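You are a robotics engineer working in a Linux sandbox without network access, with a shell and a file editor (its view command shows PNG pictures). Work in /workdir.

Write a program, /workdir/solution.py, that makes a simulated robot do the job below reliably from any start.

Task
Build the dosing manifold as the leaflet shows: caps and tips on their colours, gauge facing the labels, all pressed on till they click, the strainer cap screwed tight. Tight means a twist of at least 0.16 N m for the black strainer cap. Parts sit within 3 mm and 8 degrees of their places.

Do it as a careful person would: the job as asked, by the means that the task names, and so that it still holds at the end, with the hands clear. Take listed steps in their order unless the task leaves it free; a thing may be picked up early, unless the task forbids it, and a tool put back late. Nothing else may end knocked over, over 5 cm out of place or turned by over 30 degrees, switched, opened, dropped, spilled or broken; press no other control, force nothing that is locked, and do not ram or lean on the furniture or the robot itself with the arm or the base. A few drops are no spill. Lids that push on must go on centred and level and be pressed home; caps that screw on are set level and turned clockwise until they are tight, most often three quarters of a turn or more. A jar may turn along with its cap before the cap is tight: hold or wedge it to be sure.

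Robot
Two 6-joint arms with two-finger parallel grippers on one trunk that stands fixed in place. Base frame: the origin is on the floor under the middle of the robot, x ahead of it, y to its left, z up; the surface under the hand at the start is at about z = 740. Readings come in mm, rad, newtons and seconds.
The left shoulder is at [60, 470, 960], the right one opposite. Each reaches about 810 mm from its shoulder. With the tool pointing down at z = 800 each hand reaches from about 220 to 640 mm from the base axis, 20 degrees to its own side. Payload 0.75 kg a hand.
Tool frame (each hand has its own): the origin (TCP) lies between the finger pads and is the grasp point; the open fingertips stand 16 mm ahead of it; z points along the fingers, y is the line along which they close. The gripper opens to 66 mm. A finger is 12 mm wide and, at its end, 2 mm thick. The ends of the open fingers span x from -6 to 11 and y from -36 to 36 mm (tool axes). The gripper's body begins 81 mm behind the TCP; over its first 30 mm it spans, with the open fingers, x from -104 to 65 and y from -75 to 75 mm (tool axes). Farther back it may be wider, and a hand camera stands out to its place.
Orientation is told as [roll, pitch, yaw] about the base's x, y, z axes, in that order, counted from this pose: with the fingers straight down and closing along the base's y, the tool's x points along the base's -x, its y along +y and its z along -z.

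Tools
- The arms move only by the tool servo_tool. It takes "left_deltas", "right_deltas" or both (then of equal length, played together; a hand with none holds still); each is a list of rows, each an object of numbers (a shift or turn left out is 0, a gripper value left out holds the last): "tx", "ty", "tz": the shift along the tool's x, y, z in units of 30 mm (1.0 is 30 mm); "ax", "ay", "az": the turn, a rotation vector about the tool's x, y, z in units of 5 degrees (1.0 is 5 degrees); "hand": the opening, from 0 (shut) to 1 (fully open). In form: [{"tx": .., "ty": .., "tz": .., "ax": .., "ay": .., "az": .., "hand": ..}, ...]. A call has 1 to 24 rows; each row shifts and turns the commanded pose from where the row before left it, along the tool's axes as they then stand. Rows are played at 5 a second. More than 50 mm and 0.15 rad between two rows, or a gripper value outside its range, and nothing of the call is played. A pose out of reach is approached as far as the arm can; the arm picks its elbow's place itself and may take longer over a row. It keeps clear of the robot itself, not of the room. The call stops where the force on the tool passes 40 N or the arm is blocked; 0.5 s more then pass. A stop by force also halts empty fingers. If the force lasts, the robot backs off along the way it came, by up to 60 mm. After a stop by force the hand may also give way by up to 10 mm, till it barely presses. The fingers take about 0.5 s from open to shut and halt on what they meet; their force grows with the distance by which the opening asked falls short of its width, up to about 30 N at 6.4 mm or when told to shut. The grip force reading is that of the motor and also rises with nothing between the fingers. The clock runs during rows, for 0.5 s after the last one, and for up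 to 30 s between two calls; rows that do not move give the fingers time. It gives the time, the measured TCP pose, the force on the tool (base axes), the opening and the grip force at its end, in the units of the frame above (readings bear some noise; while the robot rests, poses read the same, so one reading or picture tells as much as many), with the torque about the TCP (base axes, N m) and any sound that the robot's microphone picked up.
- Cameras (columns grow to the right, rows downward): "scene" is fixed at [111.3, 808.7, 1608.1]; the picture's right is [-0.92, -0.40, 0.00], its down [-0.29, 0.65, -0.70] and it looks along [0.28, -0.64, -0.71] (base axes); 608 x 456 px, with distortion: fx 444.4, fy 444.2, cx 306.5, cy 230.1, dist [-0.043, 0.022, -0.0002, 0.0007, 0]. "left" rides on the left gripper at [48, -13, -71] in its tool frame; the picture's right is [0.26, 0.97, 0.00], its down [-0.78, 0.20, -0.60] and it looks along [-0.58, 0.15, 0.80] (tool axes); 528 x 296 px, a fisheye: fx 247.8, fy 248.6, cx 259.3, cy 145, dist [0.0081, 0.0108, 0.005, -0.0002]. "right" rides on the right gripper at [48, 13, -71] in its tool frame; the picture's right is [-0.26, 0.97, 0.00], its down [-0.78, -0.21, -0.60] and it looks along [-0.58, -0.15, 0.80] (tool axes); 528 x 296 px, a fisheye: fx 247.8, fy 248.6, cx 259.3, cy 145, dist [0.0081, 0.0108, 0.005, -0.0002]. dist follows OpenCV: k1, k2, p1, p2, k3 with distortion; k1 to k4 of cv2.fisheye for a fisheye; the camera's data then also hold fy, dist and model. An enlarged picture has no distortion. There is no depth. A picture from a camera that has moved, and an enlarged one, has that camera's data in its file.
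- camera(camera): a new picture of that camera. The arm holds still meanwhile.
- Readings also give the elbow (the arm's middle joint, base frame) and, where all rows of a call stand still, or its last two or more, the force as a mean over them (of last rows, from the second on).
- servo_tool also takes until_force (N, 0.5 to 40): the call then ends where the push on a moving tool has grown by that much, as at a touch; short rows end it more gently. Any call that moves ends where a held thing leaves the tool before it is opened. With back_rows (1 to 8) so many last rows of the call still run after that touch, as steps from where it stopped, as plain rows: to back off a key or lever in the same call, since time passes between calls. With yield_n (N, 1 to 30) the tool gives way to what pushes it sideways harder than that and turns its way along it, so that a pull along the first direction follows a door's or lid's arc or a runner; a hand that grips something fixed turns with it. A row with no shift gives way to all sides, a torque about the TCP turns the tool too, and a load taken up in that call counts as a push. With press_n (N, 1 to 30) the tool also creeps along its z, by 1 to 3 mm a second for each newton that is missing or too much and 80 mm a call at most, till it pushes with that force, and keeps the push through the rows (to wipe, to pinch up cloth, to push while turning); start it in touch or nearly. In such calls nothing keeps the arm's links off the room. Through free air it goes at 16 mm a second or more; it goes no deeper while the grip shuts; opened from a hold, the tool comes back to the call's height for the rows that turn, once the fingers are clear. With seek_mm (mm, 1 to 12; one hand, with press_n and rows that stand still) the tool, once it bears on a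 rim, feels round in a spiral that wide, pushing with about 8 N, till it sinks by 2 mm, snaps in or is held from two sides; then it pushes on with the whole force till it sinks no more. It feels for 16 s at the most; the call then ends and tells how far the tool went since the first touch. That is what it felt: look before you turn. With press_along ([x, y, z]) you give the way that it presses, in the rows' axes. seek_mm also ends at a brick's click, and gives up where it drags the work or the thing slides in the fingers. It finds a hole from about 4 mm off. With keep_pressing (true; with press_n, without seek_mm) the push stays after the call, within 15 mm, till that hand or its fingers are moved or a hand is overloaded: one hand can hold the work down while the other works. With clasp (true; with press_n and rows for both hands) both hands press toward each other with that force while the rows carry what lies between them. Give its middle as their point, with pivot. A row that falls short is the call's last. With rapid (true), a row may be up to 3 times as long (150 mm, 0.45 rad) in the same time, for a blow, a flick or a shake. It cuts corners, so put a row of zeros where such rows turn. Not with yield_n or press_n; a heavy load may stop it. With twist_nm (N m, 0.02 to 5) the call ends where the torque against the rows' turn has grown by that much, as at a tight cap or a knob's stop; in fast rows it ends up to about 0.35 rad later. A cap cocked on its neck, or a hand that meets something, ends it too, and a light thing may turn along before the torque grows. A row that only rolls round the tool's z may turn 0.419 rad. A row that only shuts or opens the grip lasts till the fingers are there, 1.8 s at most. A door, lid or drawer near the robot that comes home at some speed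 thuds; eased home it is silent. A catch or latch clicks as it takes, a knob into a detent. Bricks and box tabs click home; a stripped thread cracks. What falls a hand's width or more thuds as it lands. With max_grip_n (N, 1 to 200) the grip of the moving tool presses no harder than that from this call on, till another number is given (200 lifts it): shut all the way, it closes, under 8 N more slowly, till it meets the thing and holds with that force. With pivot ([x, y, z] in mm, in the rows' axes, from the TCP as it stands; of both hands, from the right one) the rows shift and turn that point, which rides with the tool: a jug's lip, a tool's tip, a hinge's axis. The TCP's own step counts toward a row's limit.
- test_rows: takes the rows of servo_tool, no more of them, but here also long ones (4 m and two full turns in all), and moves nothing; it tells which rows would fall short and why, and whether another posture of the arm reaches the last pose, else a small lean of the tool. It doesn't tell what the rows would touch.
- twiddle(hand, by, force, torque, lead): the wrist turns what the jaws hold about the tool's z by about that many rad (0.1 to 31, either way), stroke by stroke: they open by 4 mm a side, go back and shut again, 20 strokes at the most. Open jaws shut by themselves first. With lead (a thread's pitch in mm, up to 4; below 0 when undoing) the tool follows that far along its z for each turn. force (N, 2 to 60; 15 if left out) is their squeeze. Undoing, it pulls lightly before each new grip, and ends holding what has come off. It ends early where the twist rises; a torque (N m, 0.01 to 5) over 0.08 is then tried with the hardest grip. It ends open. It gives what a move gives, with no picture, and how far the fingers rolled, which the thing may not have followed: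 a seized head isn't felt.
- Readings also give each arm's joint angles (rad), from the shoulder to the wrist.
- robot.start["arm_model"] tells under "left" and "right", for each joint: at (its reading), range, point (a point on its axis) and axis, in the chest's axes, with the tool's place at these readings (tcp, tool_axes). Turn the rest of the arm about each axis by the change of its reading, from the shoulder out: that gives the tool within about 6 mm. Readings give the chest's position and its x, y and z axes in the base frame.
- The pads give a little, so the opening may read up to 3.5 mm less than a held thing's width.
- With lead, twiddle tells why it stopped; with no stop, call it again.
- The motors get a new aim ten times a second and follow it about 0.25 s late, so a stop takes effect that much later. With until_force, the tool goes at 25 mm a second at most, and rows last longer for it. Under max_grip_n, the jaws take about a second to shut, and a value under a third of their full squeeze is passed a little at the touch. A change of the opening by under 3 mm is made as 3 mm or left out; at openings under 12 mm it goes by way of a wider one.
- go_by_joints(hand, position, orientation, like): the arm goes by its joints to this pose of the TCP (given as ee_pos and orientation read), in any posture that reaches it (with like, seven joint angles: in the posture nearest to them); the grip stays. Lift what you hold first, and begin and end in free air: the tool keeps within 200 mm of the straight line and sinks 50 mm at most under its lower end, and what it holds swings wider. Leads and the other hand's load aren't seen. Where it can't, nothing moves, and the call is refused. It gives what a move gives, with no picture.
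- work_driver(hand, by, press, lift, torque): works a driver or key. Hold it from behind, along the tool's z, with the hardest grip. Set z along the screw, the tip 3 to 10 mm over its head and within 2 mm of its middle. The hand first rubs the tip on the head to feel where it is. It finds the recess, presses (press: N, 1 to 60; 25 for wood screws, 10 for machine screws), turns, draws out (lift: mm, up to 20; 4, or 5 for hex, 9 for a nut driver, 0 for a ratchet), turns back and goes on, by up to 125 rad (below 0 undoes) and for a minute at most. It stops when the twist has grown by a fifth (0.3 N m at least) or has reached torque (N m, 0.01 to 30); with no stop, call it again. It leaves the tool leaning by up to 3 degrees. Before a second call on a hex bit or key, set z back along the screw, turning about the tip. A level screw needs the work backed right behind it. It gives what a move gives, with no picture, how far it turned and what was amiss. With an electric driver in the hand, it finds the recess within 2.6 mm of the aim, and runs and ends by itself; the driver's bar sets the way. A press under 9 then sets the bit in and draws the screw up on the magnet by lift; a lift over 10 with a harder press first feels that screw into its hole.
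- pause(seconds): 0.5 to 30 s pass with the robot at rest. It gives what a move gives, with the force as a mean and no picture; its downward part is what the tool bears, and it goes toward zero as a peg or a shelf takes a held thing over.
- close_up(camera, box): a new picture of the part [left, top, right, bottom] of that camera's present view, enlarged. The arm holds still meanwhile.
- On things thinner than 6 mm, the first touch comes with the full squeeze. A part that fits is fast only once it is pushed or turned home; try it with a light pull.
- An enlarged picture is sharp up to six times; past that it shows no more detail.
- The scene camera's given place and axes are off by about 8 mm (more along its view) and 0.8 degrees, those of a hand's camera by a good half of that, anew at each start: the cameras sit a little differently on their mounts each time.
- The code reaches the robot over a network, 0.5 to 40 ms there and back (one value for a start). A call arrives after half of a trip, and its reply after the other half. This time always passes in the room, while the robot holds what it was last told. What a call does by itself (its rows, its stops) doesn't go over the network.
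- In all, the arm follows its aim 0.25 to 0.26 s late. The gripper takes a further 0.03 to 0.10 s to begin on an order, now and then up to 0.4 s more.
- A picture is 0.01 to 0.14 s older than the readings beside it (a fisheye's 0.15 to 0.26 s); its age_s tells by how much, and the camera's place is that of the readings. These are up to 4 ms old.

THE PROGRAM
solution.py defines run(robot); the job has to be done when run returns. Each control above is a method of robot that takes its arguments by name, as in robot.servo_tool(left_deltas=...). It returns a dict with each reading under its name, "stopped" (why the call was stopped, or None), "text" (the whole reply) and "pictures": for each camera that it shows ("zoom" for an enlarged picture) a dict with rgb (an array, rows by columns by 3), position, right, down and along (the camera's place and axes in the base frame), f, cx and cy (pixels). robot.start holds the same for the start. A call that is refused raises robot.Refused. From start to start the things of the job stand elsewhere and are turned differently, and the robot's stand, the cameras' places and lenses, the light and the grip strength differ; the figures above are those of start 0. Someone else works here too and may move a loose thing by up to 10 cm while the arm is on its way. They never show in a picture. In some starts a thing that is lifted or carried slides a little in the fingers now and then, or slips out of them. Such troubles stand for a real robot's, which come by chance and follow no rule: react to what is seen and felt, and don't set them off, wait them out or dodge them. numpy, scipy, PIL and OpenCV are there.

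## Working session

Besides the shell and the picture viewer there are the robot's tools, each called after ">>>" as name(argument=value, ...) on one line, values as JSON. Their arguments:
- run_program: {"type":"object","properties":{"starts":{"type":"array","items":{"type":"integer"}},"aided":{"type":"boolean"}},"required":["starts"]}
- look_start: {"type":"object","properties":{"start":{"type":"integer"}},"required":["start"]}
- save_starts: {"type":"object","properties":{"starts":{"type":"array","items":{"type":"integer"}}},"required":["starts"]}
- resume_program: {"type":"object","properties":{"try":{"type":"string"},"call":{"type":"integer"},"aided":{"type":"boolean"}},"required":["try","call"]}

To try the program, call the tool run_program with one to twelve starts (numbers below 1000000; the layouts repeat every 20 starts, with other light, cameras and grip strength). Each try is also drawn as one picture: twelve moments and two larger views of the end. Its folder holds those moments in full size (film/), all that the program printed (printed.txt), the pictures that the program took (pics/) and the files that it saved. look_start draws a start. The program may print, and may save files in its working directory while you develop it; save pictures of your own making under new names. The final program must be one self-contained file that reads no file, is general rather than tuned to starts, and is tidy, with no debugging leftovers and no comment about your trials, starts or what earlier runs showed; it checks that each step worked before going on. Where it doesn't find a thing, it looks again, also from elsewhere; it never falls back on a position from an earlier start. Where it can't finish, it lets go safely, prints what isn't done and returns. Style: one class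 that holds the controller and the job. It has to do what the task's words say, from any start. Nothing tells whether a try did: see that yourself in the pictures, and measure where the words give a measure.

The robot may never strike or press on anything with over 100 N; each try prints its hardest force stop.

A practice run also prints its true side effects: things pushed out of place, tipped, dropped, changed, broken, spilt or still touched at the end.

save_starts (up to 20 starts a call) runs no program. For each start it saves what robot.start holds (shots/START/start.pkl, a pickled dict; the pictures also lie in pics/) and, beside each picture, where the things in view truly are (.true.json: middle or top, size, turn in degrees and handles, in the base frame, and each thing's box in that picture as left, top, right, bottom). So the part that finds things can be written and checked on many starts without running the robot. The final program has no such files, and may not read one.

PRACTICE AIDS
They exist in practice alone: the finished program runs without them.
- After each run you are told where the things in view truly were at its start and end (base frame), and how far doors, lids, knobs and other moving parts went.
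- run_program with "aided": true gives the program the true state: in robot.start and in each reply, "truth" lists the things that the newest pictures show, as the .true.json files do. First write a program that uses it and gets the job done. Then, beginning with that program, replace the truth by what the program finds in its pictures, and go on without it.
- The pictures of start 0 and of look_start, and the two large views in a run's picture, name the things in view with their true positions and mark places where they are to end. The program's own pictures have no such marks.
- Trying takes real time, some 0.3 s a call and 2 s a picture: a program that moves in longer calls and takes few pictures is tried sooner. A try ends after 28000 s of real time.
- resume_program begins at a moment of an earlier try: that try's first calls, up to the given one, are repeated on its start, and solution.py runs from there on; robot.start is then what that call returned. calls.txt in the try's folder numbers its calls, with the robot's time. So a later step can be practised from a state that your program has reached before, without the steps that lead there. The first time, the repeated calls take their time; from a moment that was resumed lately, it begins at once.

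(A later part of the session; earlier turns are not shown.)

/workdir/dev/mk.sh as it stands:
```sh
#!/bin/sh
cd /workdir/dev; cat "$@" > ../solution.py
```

View /tmp/a.png

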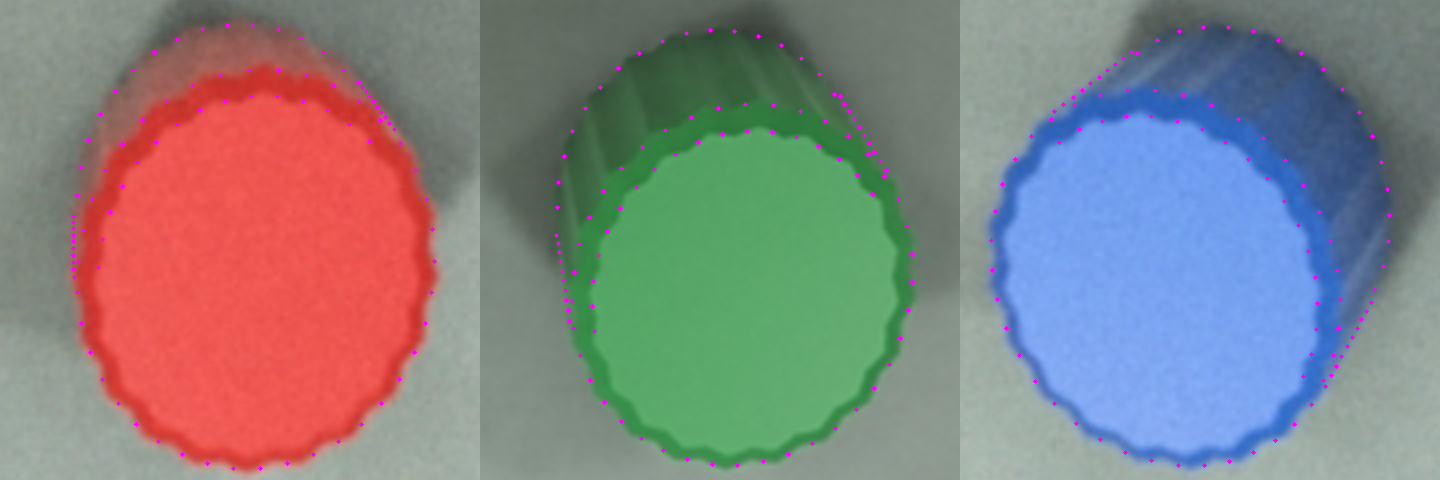

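```bash
cd /workdir/dev; wc -l *.py mk.sh; cat p1_geometry.py p2_vision.py
```

```text
    19 an10.py
    13 an11.py
     7 an12.py
    10 an3.py
    17 an4.py
     8 an6.py
    11 an7.py
    10 an8.py
    18 an9.py
   115 ctl0.py
    28 dbg.py
    56 dims.py
    81 dims2.py
    23 e1.py
    34 e2.py
    14 e3.py
    12 e4.py
     4 e5.py
    18 e6.py
    18 e7.py
    17 e8.py
     9 e9.py
    26 f1.py
    16 f2.py
    10 f3.py
    23 fing.py
    50 fing2.py
    44 geo.py
    39 geo2.py
    12 jl.py
    82 lib0.py
    52 mod0.py
   115 p1_geometry.py
   250 p2_vision.py
   219 p3_models.py
   348 p4_arm.py
    84 p5_exp.py
    23 plot.py
    10 util.py
   128 vis0.py
     4 x1.py
    13 x2.py
    22 x3.py
    11 x4.py
    11 x5.py
     2 mk.sh
  2136 total
"""Builds the dosing manifold with two arms, guided by models fitted to the cameras' pictures.

Lengths are in mm, poses are 4 x 4 matrices. The world frame is the base frame as the
manifold was first seen in it; each hand is tied to that frame by looking at the manifold.
"""
from types import SimpleNamespace as Record

import cv2
import numpy as np
from scipy.spatial.transform import Rotation


# ---------------------------------------------------------------- poses and arm kinematics

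UP = np.array([0., 0., 1.])
FINGERS_DOWN = np.diag([-1., 1., -1.])
WRIST = 199.8
ARM_LINKS = [((0, 0, 1), (0, 0, 0)), ((0, 1, 0), (60, 0, 300)), ((0, 1, 0), (0, 0, 200)),
             ((0, 0, 1), (0, 0, 100)), ((0, 1, 0), (0, 0, 0)), ((0, 0, 1), (0, 0, WRIST))]


def norm(v):
    return np.linalg.norm(v, axis=-1)


def unit(v):
    return v / np.maximum(norm(v), 1e-12)[..., None]


def turn(vector):
    return cv2.Rodrigues(np.array(vector, float))[0]


def turn_vector(rotation):
    return Rotation.from_matrix(rotation).as_rotvec()


def angle_between(a, b):
    return np.degrees(np.arccos(np.clip(unit(a) @ unit(b), -1, 1)))


def frame(position=(0, 0, 0), rotation=np.eye(3)):
    pose = np.eye(4)
    pose[:3, :3], pose[:3, 3] = rotation, position
    return pose


def inverse(pose):
    return frame(-pose[:3, :3].T @ pose[:3, 3], pose[:3, :3].T)


def moved(pose, points):
    return np.asarray(points, float) @ pose[:3, :3].T + pose[:3, 3]


def shifted(pose, shift):
    return frame(shift) @ pose


def raised(pose, height):
    return shifted(pose, height * UP)


def turned_about(point, vector):
    rotation = turn(vector)
    return frame(point - rotation @ point, rotation)


def levelled(pose):
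    return frame(pose[:3, 3], turn(np.arctan2(pose[1, 0], pose[0, 0]) * UP))


def between(start, end, share):
    spin = turn_vector(start[:3, :3].T @ end[:3, :3])
    return frame(start[:3, 3] + share * (end[:3, 3] - start[:3, 3]), start[:3, :3] @ turn(share * spin))


def leaning(heading, lean):
    """Tool axes with the fingers leaning from straight down toward the heading (degrees)."""
    return turn(np.radians(heading) * UP) @ turn([0, -np.radians(lean), 0]) @ FINGERS_DOWN


def forward(joints, shoulder):
    """Tool pose and Jacobian of an arm."""
    rotation, point, axes, points = np.eye(3), shoulder, [], []
    for angle, (axis, link) in zip(joints, ARM_LINKS):
        axes.append(rotation @ axis)
        points.append(point)
        rotation = rotation @ turn(angle * np.array(axis))
        point = point + rotation @ link
    return frame(point, rotation), np.c_[np.cross(axes, point - np.array(points)), axes].T


def backward(pose, shoulder):
    """Joint angles for a tool pose, with the elbow up."""
    wrist = moved(pose, [0, 0, -WRIST]) - shoulder
    upper, span = np.hypot(60, 300), np.clip(norm(wrist), 60, 605)
    waist, slope = np.arctan2(wrist[1], wrist[0]), np.arctan2(norm(wrist[:2]), wrist[2])
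    lift = slope - np.arccos((upper ** 2 + span ** 2 - 300 ** 2) / (2 * upper * span)) - np.arctan2(60, 300)
    forearm = slope + np.arccos((300 ** 2 + span ** 2 - upper ** 2) / (600 * span))
    rest = (turn(waist * UP) @ turn([0, forearm, 0])).T @ pose[:3, :3]
    return np.array([waist, lift, forearm - lift, np.arctan2(rest[1, 2], rest[0, 2]),
                     np.arccos(np.clip(rest[2, 2], -1, 1)), np.arctan2(rest[2, 1], -rest[2, 0])])


def trailing(joints):
    """By how much the commands lead the joints (rad): the part due to weight, and that due to friction."""
    sink = forward(joints, np.zeros(3))[1][2]
    elbow, wrist = sink[2] - sink[1], 300 * np.sin(joints[1] + joints[2])
    upper = elbow + .8 * wrist + .3 * (-sink[2] - wrist)
    lower = wrist + .375 * (-sink[2] - wrist)
    sag = np.array([0, -.0462 * upper, -.0256 * lower, .03 * sink[3], .03 * sink[4], 0])
    return sag / 1000, np.array([1.2, 1.8 + .0266 * abs(upper), 6.1, 1.7, 2.6, 2.1]) / 1000


# ---------------------------------------------------------------- edge models and fitting
# An edge point is a row: place (3), tangent (3), outward direction (3), cue (3). The cue is
# the way in which log brightness and the two log colour ratios change outward; zero means any.

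OPPONENT = np.array([[1, 1, 1] / np.sqrt(3), [1, -1, 0] / np.sqrt(2), [1, 1, -2] / np.sqrt(6)])
DARK, LIGHT, ANY = np.array([1., 0, 0]), np.array([-1., 0, 0]), np.zeros(3)


def opponent(rgb):
    return np.log(np.asarray(rgb, np.float32) + 15) @ OPPONENT.T.astype(np.float32)


TINT = {name: -unit(opponent(rgb) * [0, 1, 1]) for name, rgb in dict(
    red=(200, 40, 40), yellow=(225, 185, 35), blue=(35, 90, 200), green=(40, 150, 70),
    brass=(170, 120, 30), teal=(20, 110, 100)).items()}


def line(start, end, outward, cue, count):
    start, end = np.array(start, float), np.array(end, float)
    along = (np.arange(count)[:, None] + .5) / count
    return np.c_[start + along * (end - start), np.tile(np.r_[unit(end - start), outward, cue], (count, 1))]


def rim(eye, radius, height, near, far, count=40):
    """A level circle; its halves toward and away from the eye have their own cue, or None."""
    angle = (np.arange(count) + .5) * 2 * np.pi / count
    outward = np.c_[np.cos(angle), np.sin(angle), 0 * angle]
    points = radius * outward + height * UP
    front = ((eye - points) * outward).sum(1) > 0
    cues = np.where(front[:, None], ANY if near is None else near, ANY if far is None else far)
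    keep = np.where(front, near is not None, far is not None)
    return np.c_[points, -outward[:, 1], outward[:, 0], 0 * angle, outward, cues][keep]


def bevel(eye, r0, z0, r1, z1, cue):
    """The far outline of a bevelled top: its lower rim where the bevel shows, else its upper one."""
    def shows(rows):
        return ((eye - rows[:, :3]) * ((z1 - z0) * rows[:, 6:9] + (r0 - r1) * UP)).sum(1) > 0
    low, high = rim(eye, r0, z0, None, cue), rim(eye, r1, z1, None, cue)
    return np.vstack([low[shows(low)], high[~shows(high)]])


def wall(eye, r0, z0, r1, z1, cue, count=10):
    """The two outlines of an upright cone or cylinder."""
    cosine = (r0 + (r1 - r0) / (z1 - z0) * (eye[2] - z0)) / max(norm(eye[:2]), 1e-6)
    rows = [np.zeros((0, 12))]
    for side in (-1, 1) if abs(cosine) < 1 else ():
        angle = np.arctan2(eye[1], eye[0]) + side * np.arccos(cosine)
        outward = np.array([np.cos(angle), np.sin(angle), 0])
        rows.append(line(r0 * outward + z0 * UP, r1 * outward + z1 * UP, outward, cue, count))
    return np.vstack(rows)


def hidden(points, eye, solids):
    """Which points upright cylinders (rows of x, y, radius, bottom, top) hide from the eye."""
    x, y, radius, bottom, top = np.array(solids, float).reshape(-1, 5).T
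    ray = (eye - points)[:, :, None]
    dx, dy = points[:, :1] - x, points[:, 1:2] - y
    a = ray[:, 0] ** 2 + ray[:, 1] ** 2 + 1e-9
    b = dx * ray[:, 0] + dy * ray[:, 1]
    root = np.sqrt(np.maximum(b * b - a * (dx * dx + dy * dy - (radius - .12) ** 2), 0))
    rise = np.where(abs(ray[:, 2]) < 1e-9, 1e-9, ray[:, 2])
    low, high = (bottom + .05 - points[:, 2:]) / rise, (top - .05 - points[:, 2:]) / rise
    enter = np.maximum(np.maximum((-b - root) / a, np.minimum(low, high)), 0)
    leave = np.minimum(np.minimum((-b + root) / a, np.maximum(low, high)), 1)
    return (leave > enter).any(1)


def placed(pose, edges):
    rotation = pose[:3, :3].T
    return np.c_[moved(pose, edges[:, :3]), edges[:, 3:6] @ rotation, edges[:, 6:9] @ rotation, edges[:, 9:]]


def camera_pose(picture):
    axes = np.c_[picture['right'], picture['down'], picture['along']]
    return frame(picture['position'], Rotation.from_matrix(axes).as_matrix())


def make_view(picture, pose):
    """A picture with the world pose of its camera and a mask for what blocks the view."""
    rgb = cv2.GaussianBlur(picture['rgb'].astype(np.float32), (0, 0), .7)
    return Record(lens=picture, pose=pose, rgb=rgb, blocked=np.zeros(rgb.shape[:2], np.uint8), blurred={})


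def pixels(view, points):
    lens = view.lens
    x, y, z = np.moveaxis(moved(inverse(view.pose), points), -1, 0)
    radius = np.hypot(x, y) + 1e-12
    k = lens.get('dist')
    if lens.get('model') == 'fisheye':
        t = np.arctan2(radius, z)
        scale = t * (1 + k[0] * t ** 2 + k[1] * t ** 4 + k[2] * t ** 6 + k[3] * t ** 8) / radius
    else:
        scale = 1 / np.maximum(z, 1.)
        if k is not None:
            square = np.minimum((radius * scale) ** 2, 1.5)
            scale = scale * (1 + k[0] * square + k[1] * square ** 2)
    return np.stack([lens['f'] * x * scale + lens['cx'], lens.get('fy', lens['f']) * y * scale + lens['cy']], -1)


def blocked_by(view, *hulls):
    """The view with the convex hulls of some sets of points masked out."""
    mask = np.zeros_like(view.blocked)
    for points in hulls:
        corners = np.rint(np.clip(pixels(view, points), -9000, 9000)).astype(np.int32)
        cv2.fillConvexPoly(mask, cv2.convexHull(corners), 1)
    return Record(**{**vars(view), 'blocked': view.blocked | cv2.dilate(mask, np.ones((7, 7), np.uint8))})


def in_sight(view, spots, margin=4):
    height, width = view.blocked.shape
    u, v = np.moveaxis(np.rint(spots).astype(int), -1, 0)
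    inside = (u >= margin) & (u < width - margin) & (v >= margin) & (v < height - margin)
    return inside & (view.blocked[np.clip(v, 0, height - 1), np.clip(u, 0, width - 1)] == 0)


def outline(view, pose, model):
    """The model's edge points that the view shows, with their pixels and outward normals there."""
    edges = model(moved(inverse(pose), view.pose[:3, 3]))
    world = placed(pose, edges)
    spots = pixels(view, world[:, :3])
    tangent = pixels(view, world[:, :3] + .1 * world[:, 3:6]) - spots
    outward = pixels(view, world[:, :3] + .1 * world[:, 6:9]) - spots
    normals = unit(np.c_[tangent[:, 1], -tangent[:, 0]])
    normals *= np.where((normals * outward).sum(1) < 0, -1, 1)[:, None]
    keep = in_sight(view, spots)
    return edges[keep], spots[keep], normals[keep]


def sample(image, spots):
    rows = spots.astype(np.float32).reshape(len(spots), -1, 2)
    values = cv2.remap(image, rows, None, cv2.INTER_LINEAR, borderMode=cv2.BORDER_REPLICATE)
    return values.reshape(spots.shape[:-1] + image.shape[2:])


def edge_strength(change, cues):
    return np.where(cues.any(-1), np.maximum((change * cues).sum(-1), 0), .7 * norm(change))


def match(view, spots, normals, cues, reach):
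    """For each edge point, how far along its normal the picture's edge lies, and how clear that is."""
    offsets = np.arange(-int(2.5 * reach + 4), int(2.5 * reach + 4) + .1, .5)
    across = np.array([-1.2, 0, 1.2])[:, None] * np.c_[-normals[:, 1], normals[:, 0]][:, None, None]
    rgb = sample(view.rgb, (spots[:, None] + offsets[:, None] * normals[:, None])[:, :, None] + across).mean(2)
    logs, offsets, rows = opponent(rgb), offsets[2:-2], np.arange(len(spots))
    strength = edge_strength((logs[:, 4:] - logs[:, :-4]) / 2, cues[:, None])
    peaks = (strength >= np.roll(strength, 1, 1)) & (strength > np.roll(strength, -1, 1))
    merit = peaks * (strength / (strength + .06)) ** 2 * np.exp(-.5 * (offsets / (1.3 * reach)) ** 2)
    best = merit[:, 3:-3].argmax(1) + 3
    clarity = peaks[rows, best] * np.clip((strength[rows, best] - .012) / .04, 0, 1)
    # The logarithm draws an edge toward its dark side, so its place is taken from the plain values.
    change = rgb[:, 4:] - rgb[:, :-4]
    slope = (change * change[rows, best][:, None]).sum(-1)
    best = best - 2 + slope[rows[:, None], best[:, None] + np.arange(-2, 3)].argmax(1)
    before, top, after = (slope[rows, best + k] for k in (-1, 0, 1))
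    between = np.clip(.5 * (before - after) / np.minimum(before - 2 * top + after, -1e-9), -1, 1)
    return offsets[best] + .5 * between, clarity


def fit(views, pose, model, spread, reach, pivot=np.zeros(3)):
    """Moves a model onto the edges in the views.

    spread gives how well the pose is known (shift in mm, then turn in rad, about the pivot, all
    in the model's axes), reach how far off its edges may be (mm). Returns the pose, the share of
    the edge points that were found, and their number.
    """
    prior, total = np.diag(1 / np.array(spread, float) ** 2), np.zeros(6)
    for part in (1, .6, .35, .2, .1, 0):
        matches = []
        for view in views:
            edges, spots, normals = outline(view, pose, model)
            if len(edges):
                scale = view.lens['f'] / np.median(norm(moved(pose, edges[:, :3]) - view.pose[:3, 3]))
                width = max(1.2, .12 * scale, part * reach * scale)
                offsets, clarity = match(view, spots, normals, edges[:, 9:], width)
                matches.append((view, edges[:, :3], spots + offsets[:, None] * normals, normals, clarity,
                                max(.35, .07 * scale, width / 3), max(1., .3 * scale)))
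        if sum(len(entry[1]) for entry in matches) < 8:
            return pose, 0., 0
        for _ in range(3):
            stiffness, pull, found = prior.copy(), -prior @ total, []
            for view, points, targets, normals, clarity, noise, tolerance in matches:
                world = moved(pose, points)
                spots = pixels(view, world)
                misses = ((targets - spots) * normals).sum(1)
                slopes = ((pixels(view, world + .01 * pose[:3, :3].T[:, None]) - spots) * normals).sum(-1).T / .01
                slopes = np.c_[slopes, np.cross(points - pivot, slopes)]
                weights = clarity / (1 + (misses / noise) ** 2) / (2 * noise) ** 2
                stiffness += slopes.T @ (slopes * weights[:, None])
                pull += slopes.T @ (weights * misses)
                found.append(clarity * (abs(misses) < tolerance))
            step = np.linalg.solve(stiffness, pull)
            total += step
            pose = pose @ frame(step[:3]) @ turned_about(pivot, step[3:])
    found = np.concatenate(found)
    return pose, found.mean(), len(found)


def score_shifts(view, pose, model, shifts, blur):
    """How well the model's edges agree with the view at each of many shifts of its pose."""
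    edges, _, normals = outline(Record(**{**vars(view), 'blocked': 0 * view.blocked}), pose, model)
    if len(edges) < 8:
        return np.zeros(len(shifts))
    every = max(1, len(edges) // 90)
    points, normals, cues = moved(pose, edges[::every, :3]), normals[::every], edges[::every, 9:]
    sigma = max(.8, round(2 * blur * view.lens['f'] / np.median(norm(points - view.pose[:3, 3]))) / 2)
    if sigma not in view.blurred:
        view.blurred[sigma] = cv2.GaussianBlur(opponent(view.rgb), (0, 0), sigma)
    logs, spots = view.blurred[sigma], pixels(view, points[:, None] + shifts)
    step = 1.2 * sigma * normals[:, None]
    strength = edge_strength(sample(logs, spots + step) - sample(logs, spots - step), cues[:, None])
    seen = in_sight(view, spots)
    return (seen * strength / (strength + .2)).sum(0) / np.maximum(seen.sum(0), .6 * len(points))


def grid(reach, step, axes):
    """Shifts on a square grid along two axes."""
    ticks = np.arange(-np.ceil(reach / step), np.ceil(reach / step) + .1) * step
    return np.stack(np.meshgrid(ticks, ticks), -1).reshape(-1, 2) @ np.asarray(axes, float)


def search(view, poses, model, reach, step):
    """The best of some poses, each tried at all shifts across the line of sight."""
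    best = (-1, poses[0])
    for pose in poses:
        shifts = grid(reach, step, view.pose[:3, :2].T)
        scores = score_shifts(view, pose, model, shifts, .6 * step)
        if scores.max() > best[0]:
            best = (scores.max(), shifted(pose, shifts[scores.argmax()]))
    return best[1]


def sweep(view, rests, model, count):
    """The likeliest poses of a model anywhere in the view, given its ways to rest at the origin."""
    shifts, found = grid(18, 2, np.eye(2, 3)), []
    cells = grid(900, 38, np.eye(2, 3)) + [*view.pose[:2, 3], 0]
    for rest in rests:
        for cell in cells[in_sight(view, pixels(view, cells + rest[:3, 3]), -25)]:
            scores = score_shifts(view, shifted(rest, cell), model, shifts, 1.1)
            found.append((scores.max(), shifted(rest, cell + shifts[scores.argmax()])))
    return [pose for _, pose in sorted(found, key=lambda entry: -entry[0])[:count]]


def likeness(rgb, tint):
    """How much colours are of a tint, from 0 to 1."""
    chroma = opponent(rgb)[..., 1:]
    along = -chroma @ tint[1:]
    return np.clip(along / .5, 0, 1) * np.clip((along / (norm(chroma) + 1e-6) - .85) / .1, 0, 1)
```

```bash
cd /workdir/dev; cat p3_models.py
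```

```text
# ---------------------------------------------------------------- the kit and the hand
# A part's origin is the middle of its foot. The manifold's is the middle of its top face,
# with the labels toward -x and the water inlet toward +y.

BLOCK_HEIGHT = 40.
BLOCK_HALF_SIZE = np.array([46., 140.])
LINES = dict(red=56., yellow=0., blue=-56., green=-112.)
INLET = 112.
FRONT_ROW, BACK_ROW = -23., 23.
DIAL = frame([0, 0, 48], turn([0, -np.pi / 2, 0]))
PINCH = np.array([4.3, 0, 11.])


def shape_of(kind, colour=None):
    """Sizes and edges of a part, and the heights of its foot on the way onto the manifold.

    grip: where it is pinched. clear: the top of what stands at its place. inside: below this
    it is past the rim. seat: where it is home. holder: radius and height of its stand.
    shade: the range of its brightness against that of a picture.
    """
    tint, teal, brass = TINT.get(colour, DARK), TINT['teal'], TINT['brass']
    shapes = dict(
        insert=dict(
            radius=10.5, height=33, grip=28.5, clear=20, inside=16, seat=2, holder=(12.6, 9), shade=(.45, 9),
            rims=[(8.1, .9, ANY, None), (8.15, 4.5, DARK, None), (8.15, 6.55, LIGHT, None),
                  (8.15, 11.6, DARK, None), (8.15, 13.7, LIGHT, None), (9.95, 33, LIGHT, None),
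                  (2.97, 32.3, None, DARK)],
            walls=[(8.05, 1, 8.05, 17, ANY), (10.5, 18.2, 10.5, 32.3, ANY)], top=(10.5, 32.3, 9.95, 33, ANY),
            solids=[(7.9, 1, 18.2), (10.5, 18.2, 32.2)]),
        cap=dict(
            radius=17, height=41, grip=25, clear=35, inside=15, seat=0, holder=None, shade=(0, 9),
            rims=[(16.5, 0, tint, None), (16.5, 38.7, LIGHT, None), (14.7, 41, LIGHT, None)],
            walls=[(16.87, 0, 16.87, 38.7, tint)], top=(16.6, 38.7, 14.7, 41, tint), solids=[(16.3, 0, 38.7)]),
        tip=dict(
            radius=7.5, height=26, grip=11.5, clear=16, inside=11.5, seat=4, holder=None, shade=(0, 9),
            rims=[(7.47, 0, tint, None), (7.47, 16, LIGHT, tint), (5.42, 18, DARK, None), (2.97, 26, LIGHT, tint)],
            walls=[(7.47, 0, 7.47, 16, tint), (5.42, 18.01, 2.97, 26, ANY)], top=None,
            solids=[(7.47, 0, 16), (5.42, 16, 18), (3.8, 18, 22), (2.97, 22, 26)]),
        strainer=dict(
            radius=9.1, height=32, grip=26.5, clear=16, inside=11.5, seat=0, holder=None, shade=(.2, 1.5),
            rims=[(9.1, .5, teal, None), (9.1, 3.9, -teal, None), (9.1, 14.2, teal, None),
                  (9.1, 17.5, -teal, None), (9.1, 27.85, teal, None), (9.1, 31.2, -teal, None),
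                  (8, 32, LIGHT, None)],
            walls=[(9.05, 4, 9.05, 28, ANY)], top=(9.1, 31.2, 8, 32, ANY), solids=[(9.05, 0, 31.2)]),
        lid=dict(
            radius=18, height=38, grip=24, clear=32, inside=11.5, seat=0, holder=None, shade=(0, .6),
            rims=[(17.42, 0, DARK, None), (17.42, 35.8, LIGHT, None), (15.55, 38, LIGHT, None)],
            walls=[(17.6, 0, 17.6, 35.8, DARK)], top=(17.5, 35.8, 15.55, 38, ANY), solids=[(17.2, 0, 35.8)]),
        gauge=dict(
            radius=20, height=68, grip=48, clear=16, inside=11.5, seat=4, holder=(13.5, 14), shade=None,
            rims=[(8.5, 0, brass, None)], walls=[(8.5, 0, 8.5, 25, brass)], top=None, solids=[(8.5, 0, 28)]))
    return Record(kind=kind, colour=colour, round=kind != 'gauge', male=kind in ('insert', 'strainer'), **shapes[kind])


def kit():
    """The parts in the leaflet's order, each with its place on the manifold."""
    insert = shape_of('insert')
    rows = [(f'insert for the {line} socket', insert, BACK_ROW, y) for line, y in LINES.items()]
    rows += [(f'{line} cap', shape_of('cap', line), BACK_ROW, y) for line, y in LINES.items()]
    rows += [(f'{line} tip', shape_of('tip', line), FRONT_ROW, y) for line, y in LINES.items()]
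    rows += [('strainer', shape_of('strainer'), FRONT_ROW, INLET), ('strainer cap', shape_of('lid'), FRONT_ROW, INLET),
             ('gauge', shape_of('gauge'), BACK_ROW, INLET)]
    return [Record(name=name, shape=shape, station=np.array([x, y, 0.]), state='loose', pose=None, last=None, quality=0.)
            for name, shape, x, y in rows]


def turned_edges(eye, rims, walls):
    return np.vstack([rim(eye, *entry) for entry in rims] + [wall(eye, *entry) for entry in walls])


def part_model(shape, sunk_in=None):
    """Edges of a part, less those hidden by a ring (radius, height) that it stands in."""
    solids = [(0, 0, *solid) for solid in shape.solids]

    def edges(eye):
        rows = np.vstack([turned_edges(eye, shape.rims, shape.walls)] + ([bevel(eye, *shape.top)] if shape.top else []))
        rows = rows[~hidden(rows[:, :3], eye, solids + ([(0, 0, sunk_in[0], -5, sunk_in[1])] if sunk_in else []))]
        if shape.round:
            return rows
        eye = moved(inverse(DIAL), eye)
        dial = LIGHT if eye[2] > 15 else None
        case = turned_edges(eye, [(17.68, 9.55, dial, dial, 56), (20, 8.7, None, DARK), (20, -8.9, DARK, None)],
                            [(20, -8, 20, 8, DARK)])
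        rows = np.vstack([placed(inverse(DIAL), rows), case])
        return placed(DIAL, rows[~hidden(rows[:, :3], eye, [(0, 0, 19.9, -8.9, 8.5)])])
    return edges


def part_hulls(shape, pose):
    """Point sets whose convex hulls cover a part."""
    angle = np.linspace(0, 2 * np.pi, 20)
    circle = np.c_[np.cos(angle), np.sin(angle), 0 * angle]
    drums = [(pose, *solid) for solid in shape.solids] + ([] if shape.round else [(pose @ DIAL, 20, -9, 9)])
    return [moved(at, np.vstack([(radius + .7) * circle + z * UP for z in (bottom - .7, top + 2)]))
            for at, radius, bottom, top in drums]


def has_colour(view, pose, shape):
    """Whether the side of a part that is turned to the camera has the part's colour."""
    if shape.shade is None:
        return True
    toward = unit(moved(inverse(pose), view.pose[:3, 3]) * [1, 1, 0])
    radius, bottom, top = max(shape.solids)
    points = [radius * turn(angle * UP) @ toward + z * UP for angle in (-.6, 0, .6)
              for z in np.linspace(bottom, top, 7)[2:-1]]
    rgb = np.median(sample(view.rgb, pixels(view, moved(pose, points))), 0)
    if shape.colour:
        return likeness(rgb, TINT[shape.colour]) > .25
    return norm(opponent(rgb)[1:]) < .3 and shape.shade[0] < rgb.mean() / np.percentile(view.rgb, 70) < shape.shade[1]


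def detect(view, shape, rests):
    """The parts of a shape that a view shows, resting in one of some ways, as pairs of quality and pose."""
    model, middle, found = part_model(shape, shape.holder), shape.height / 2 * UP, []
    for pose in sweep(view, rests, model, 8):
        tilt = .01 if pose[2, 2] > .9 else .1
        pose, quality, count = fit([view], pose, model, [3, 3, 3, tilt, tilt, 1e-4 if shape.round else .2], 2, middle)
        quality *= min(1, count / len(model(moved(inverse(pose), view.pose[:3, 3]))) / .85)
        if quality > .55 and has_colour(view, pose, shape):
            found.append((quality, pose))
    found.sort(key=lambda entry: -entry[0])
    return [entry for k, entry in enumerate(found)
            if all(norm(moved(entry[1], middle) - moved(other, middle)) > shape.radius for _, other in found[:k])]


def fittings():
    """The sockets, pins and the port on the manifold: x, y, rims, walls, solids."""
    def pin(tint, radius):
        return ([(radius, 0, tint, None), (radius, 3.7, LIGHT, tint), (3.04, 4.1, DARK, None, 16),
                 (1.97, 16.1, LIGHT, ANY, 16)], [(3.04, 5, 3.04, 13, ANY, 5)], [(radius - .1, 0, 3.6), (2.95, 0, 14)])
    brass = TINT['brass']
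    rows = [(BACK_ROW, INLET, *pin(brass, 9.18)),
            (FRONT_ROW, INLET, [(12.95, .75, brass, None), (12.3, 16.1, LIGHT, ANY), (9.6, 15.4, None, DARK),
                                (10.27, 16.1, DARK, None)], [(12.95, 1, 12.95, 15, brass)], [(12.9, 0, 15.2)])]
    for colour, y in LINES.items():
        tint = TINT[colour]
        rows += [(FRONT_ROW, y, *pin(tint, 9.3)),
                 (BACK_ROW, y, [(19.5, .17, tint, tint, 56), (12.37, .17, -tint, None), (12.37, 19.3, LIGHT, None),
                                (8.55, 19.5, DARK, DARK)], [(12.37, 1, 12.37, 18, DARK - tint)], [(12.3, 0, 19.2)])]
    return rows


def manifold_model(mounted=()):
    """Edges of the manifold's fittings, less those hidden by the parts on it."""
    rows = fittings()
    solids = [(x, y, *solid) for x, y, _, _, drums in rows for solid in drums]
    for part in mounted:
        x, y, seat = *part.station[:2], part.shape.seat
        solids += [(x, y, radius + .6, seat + bottom - 1, seat + top + 2) for radius, bottom, top in part.shape.solids]
        solids += [] if part.shape.round else [(x, y, 20, seat + 28, seat + 68)]

    def edges(eye):
        points = np.vstack([placed(frame([x, y, 0]), turned_edges(eye - [x, y, 0], rims, walls))
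                            for x, y, rims, walls, _ in rows])
        return points[~hidden(points[:, :3], eye, solids)]
    return edges


def spot_manifold(view, height):
    """A rough pose of the manifold from the pattern of its coloured rings, or None."""
    ground = grid(450, 3, np.eye(2, 3)) + [*view.pose[:2, 3], height]
    size = int(np.sqrt(len(ground)))
    spots = pixels(view, ground).reshape(size, size, 2)
    rgb, seen = sample(view.rgb, spots), in_sight(view, spots)
    maps = {colour: np.sqrt(np.minimum(cv2.GaussianBlur(likeness(rgb, TINT[colour]) * seen, (0, 0), 3) / .25, 1))
            for colour in LINES}
    best = (.5, None)
    for spin in np.radians(np.arange(0, 360, 4)):
        rotation = turn(spin * UP)
        scores = np.mean([np.roll(maps[colour], np.rint(rotation @ [x, y, 0] / -3).astype(int)[1::-1], (0, 1))
                          for colour, y in LINES.items() for x in (FRONT_ROW, BACK_ROW)], 0)
        if scores.max() > best[0]:
            best = (scores.max(), frame(ground[scores.argmax()], rotation))
    return best[1]


def fit_manifold(views, pose, mounted, focus, rough):
    """The manifold's pose in some views from a guess, or None."""
    model, sight = manifold_model(mounted), unit(pose[:3, 3] - views[0].pose[:3, 3])
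    if rough:
        poses = [shifted(pose, depth * sight) @ frame(rotation=turn(spin * UP))
                 for depth in (-20, 0, 20) for spin in (-.1, -.05, 0, .05, .1)]
        pose = search(views[0], poses, model, 50, 2.5)
        pose = fit(views, pose, model, [15, 15, 15, .06, .06, .06], 5)[0]
        pose = fit(views, pose, model, [8, 8, 8, .04, .04, .04], 2.5)[0]
    best = fit(views, pose, model, [4, 4, 4, .012, .012, .012], 1.5, focus)
    if best[1] < .6:
        pose = search(views[0], [shifted(pose, depth * sight) for depth in (-5, 0, 5)], model, 10, 1.2)
        best = max(best, fit(views, pose, model, [4, 4, 4, .015, .015, .015], 1.5, focus), key=lambda f: f[1])
    return best[0] if best[1] > .45 and best[2] > 40 else None


def finger_model(opening):
    rows = []
    for side in (-1, 1):
        y = side * opening / 2
        rows += [line([0, y, 16], [-16.47, y + side * 4.52, -30], [-1, -3 * side, 0], DARK, 24),
                 line([9.8, y, 16], [0, y, 16], [0, -3 * side, 1], DARK, 8),
                 line([9.64, y + side * 2, 16], [19.12, y + side * 21.7, -30], [1, 0, 0], DARK, 24)[:16]]
    return lambda eye: np.vstack(rows)


def finger_hulls(tool, opening):
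    corners = np.array([[0, 0, 16], [9.8, 0, 16], [9.7, 2, 16], [-22, 6, -45], [19, 6, -45], [22, 28, -45],
                        [-22, 28, -45]]) + [0, opening / 2, 0]
    return [moved(tool, corners * [1, side, 1]) for side in (-1, 1)]


def hand_spheres(opening, camera):
    """Spheres (x, y, z, radius in the tool frame) that outline the hand."""
    rows = []
    for back in np.linspace(0, 1.8, 14):
        for x in np.linspace(-16.5 * back, 9.8 + 9.3 * back, 4):
            rows += [(x, side * (opening / 2 + y), 16 - 46 * back, 0) for side in (-1, 1)
                     for y in (4.5 * back, 2 + 19.7 * back)]
    rows += [(x, y, -91, 10) for x in np.linspace(-94, 25, 5) for y in np.linspace(-65, 65, 5)]
    return np.array(rows + [(*(camera + [7, 0, -9]), 17)])
```

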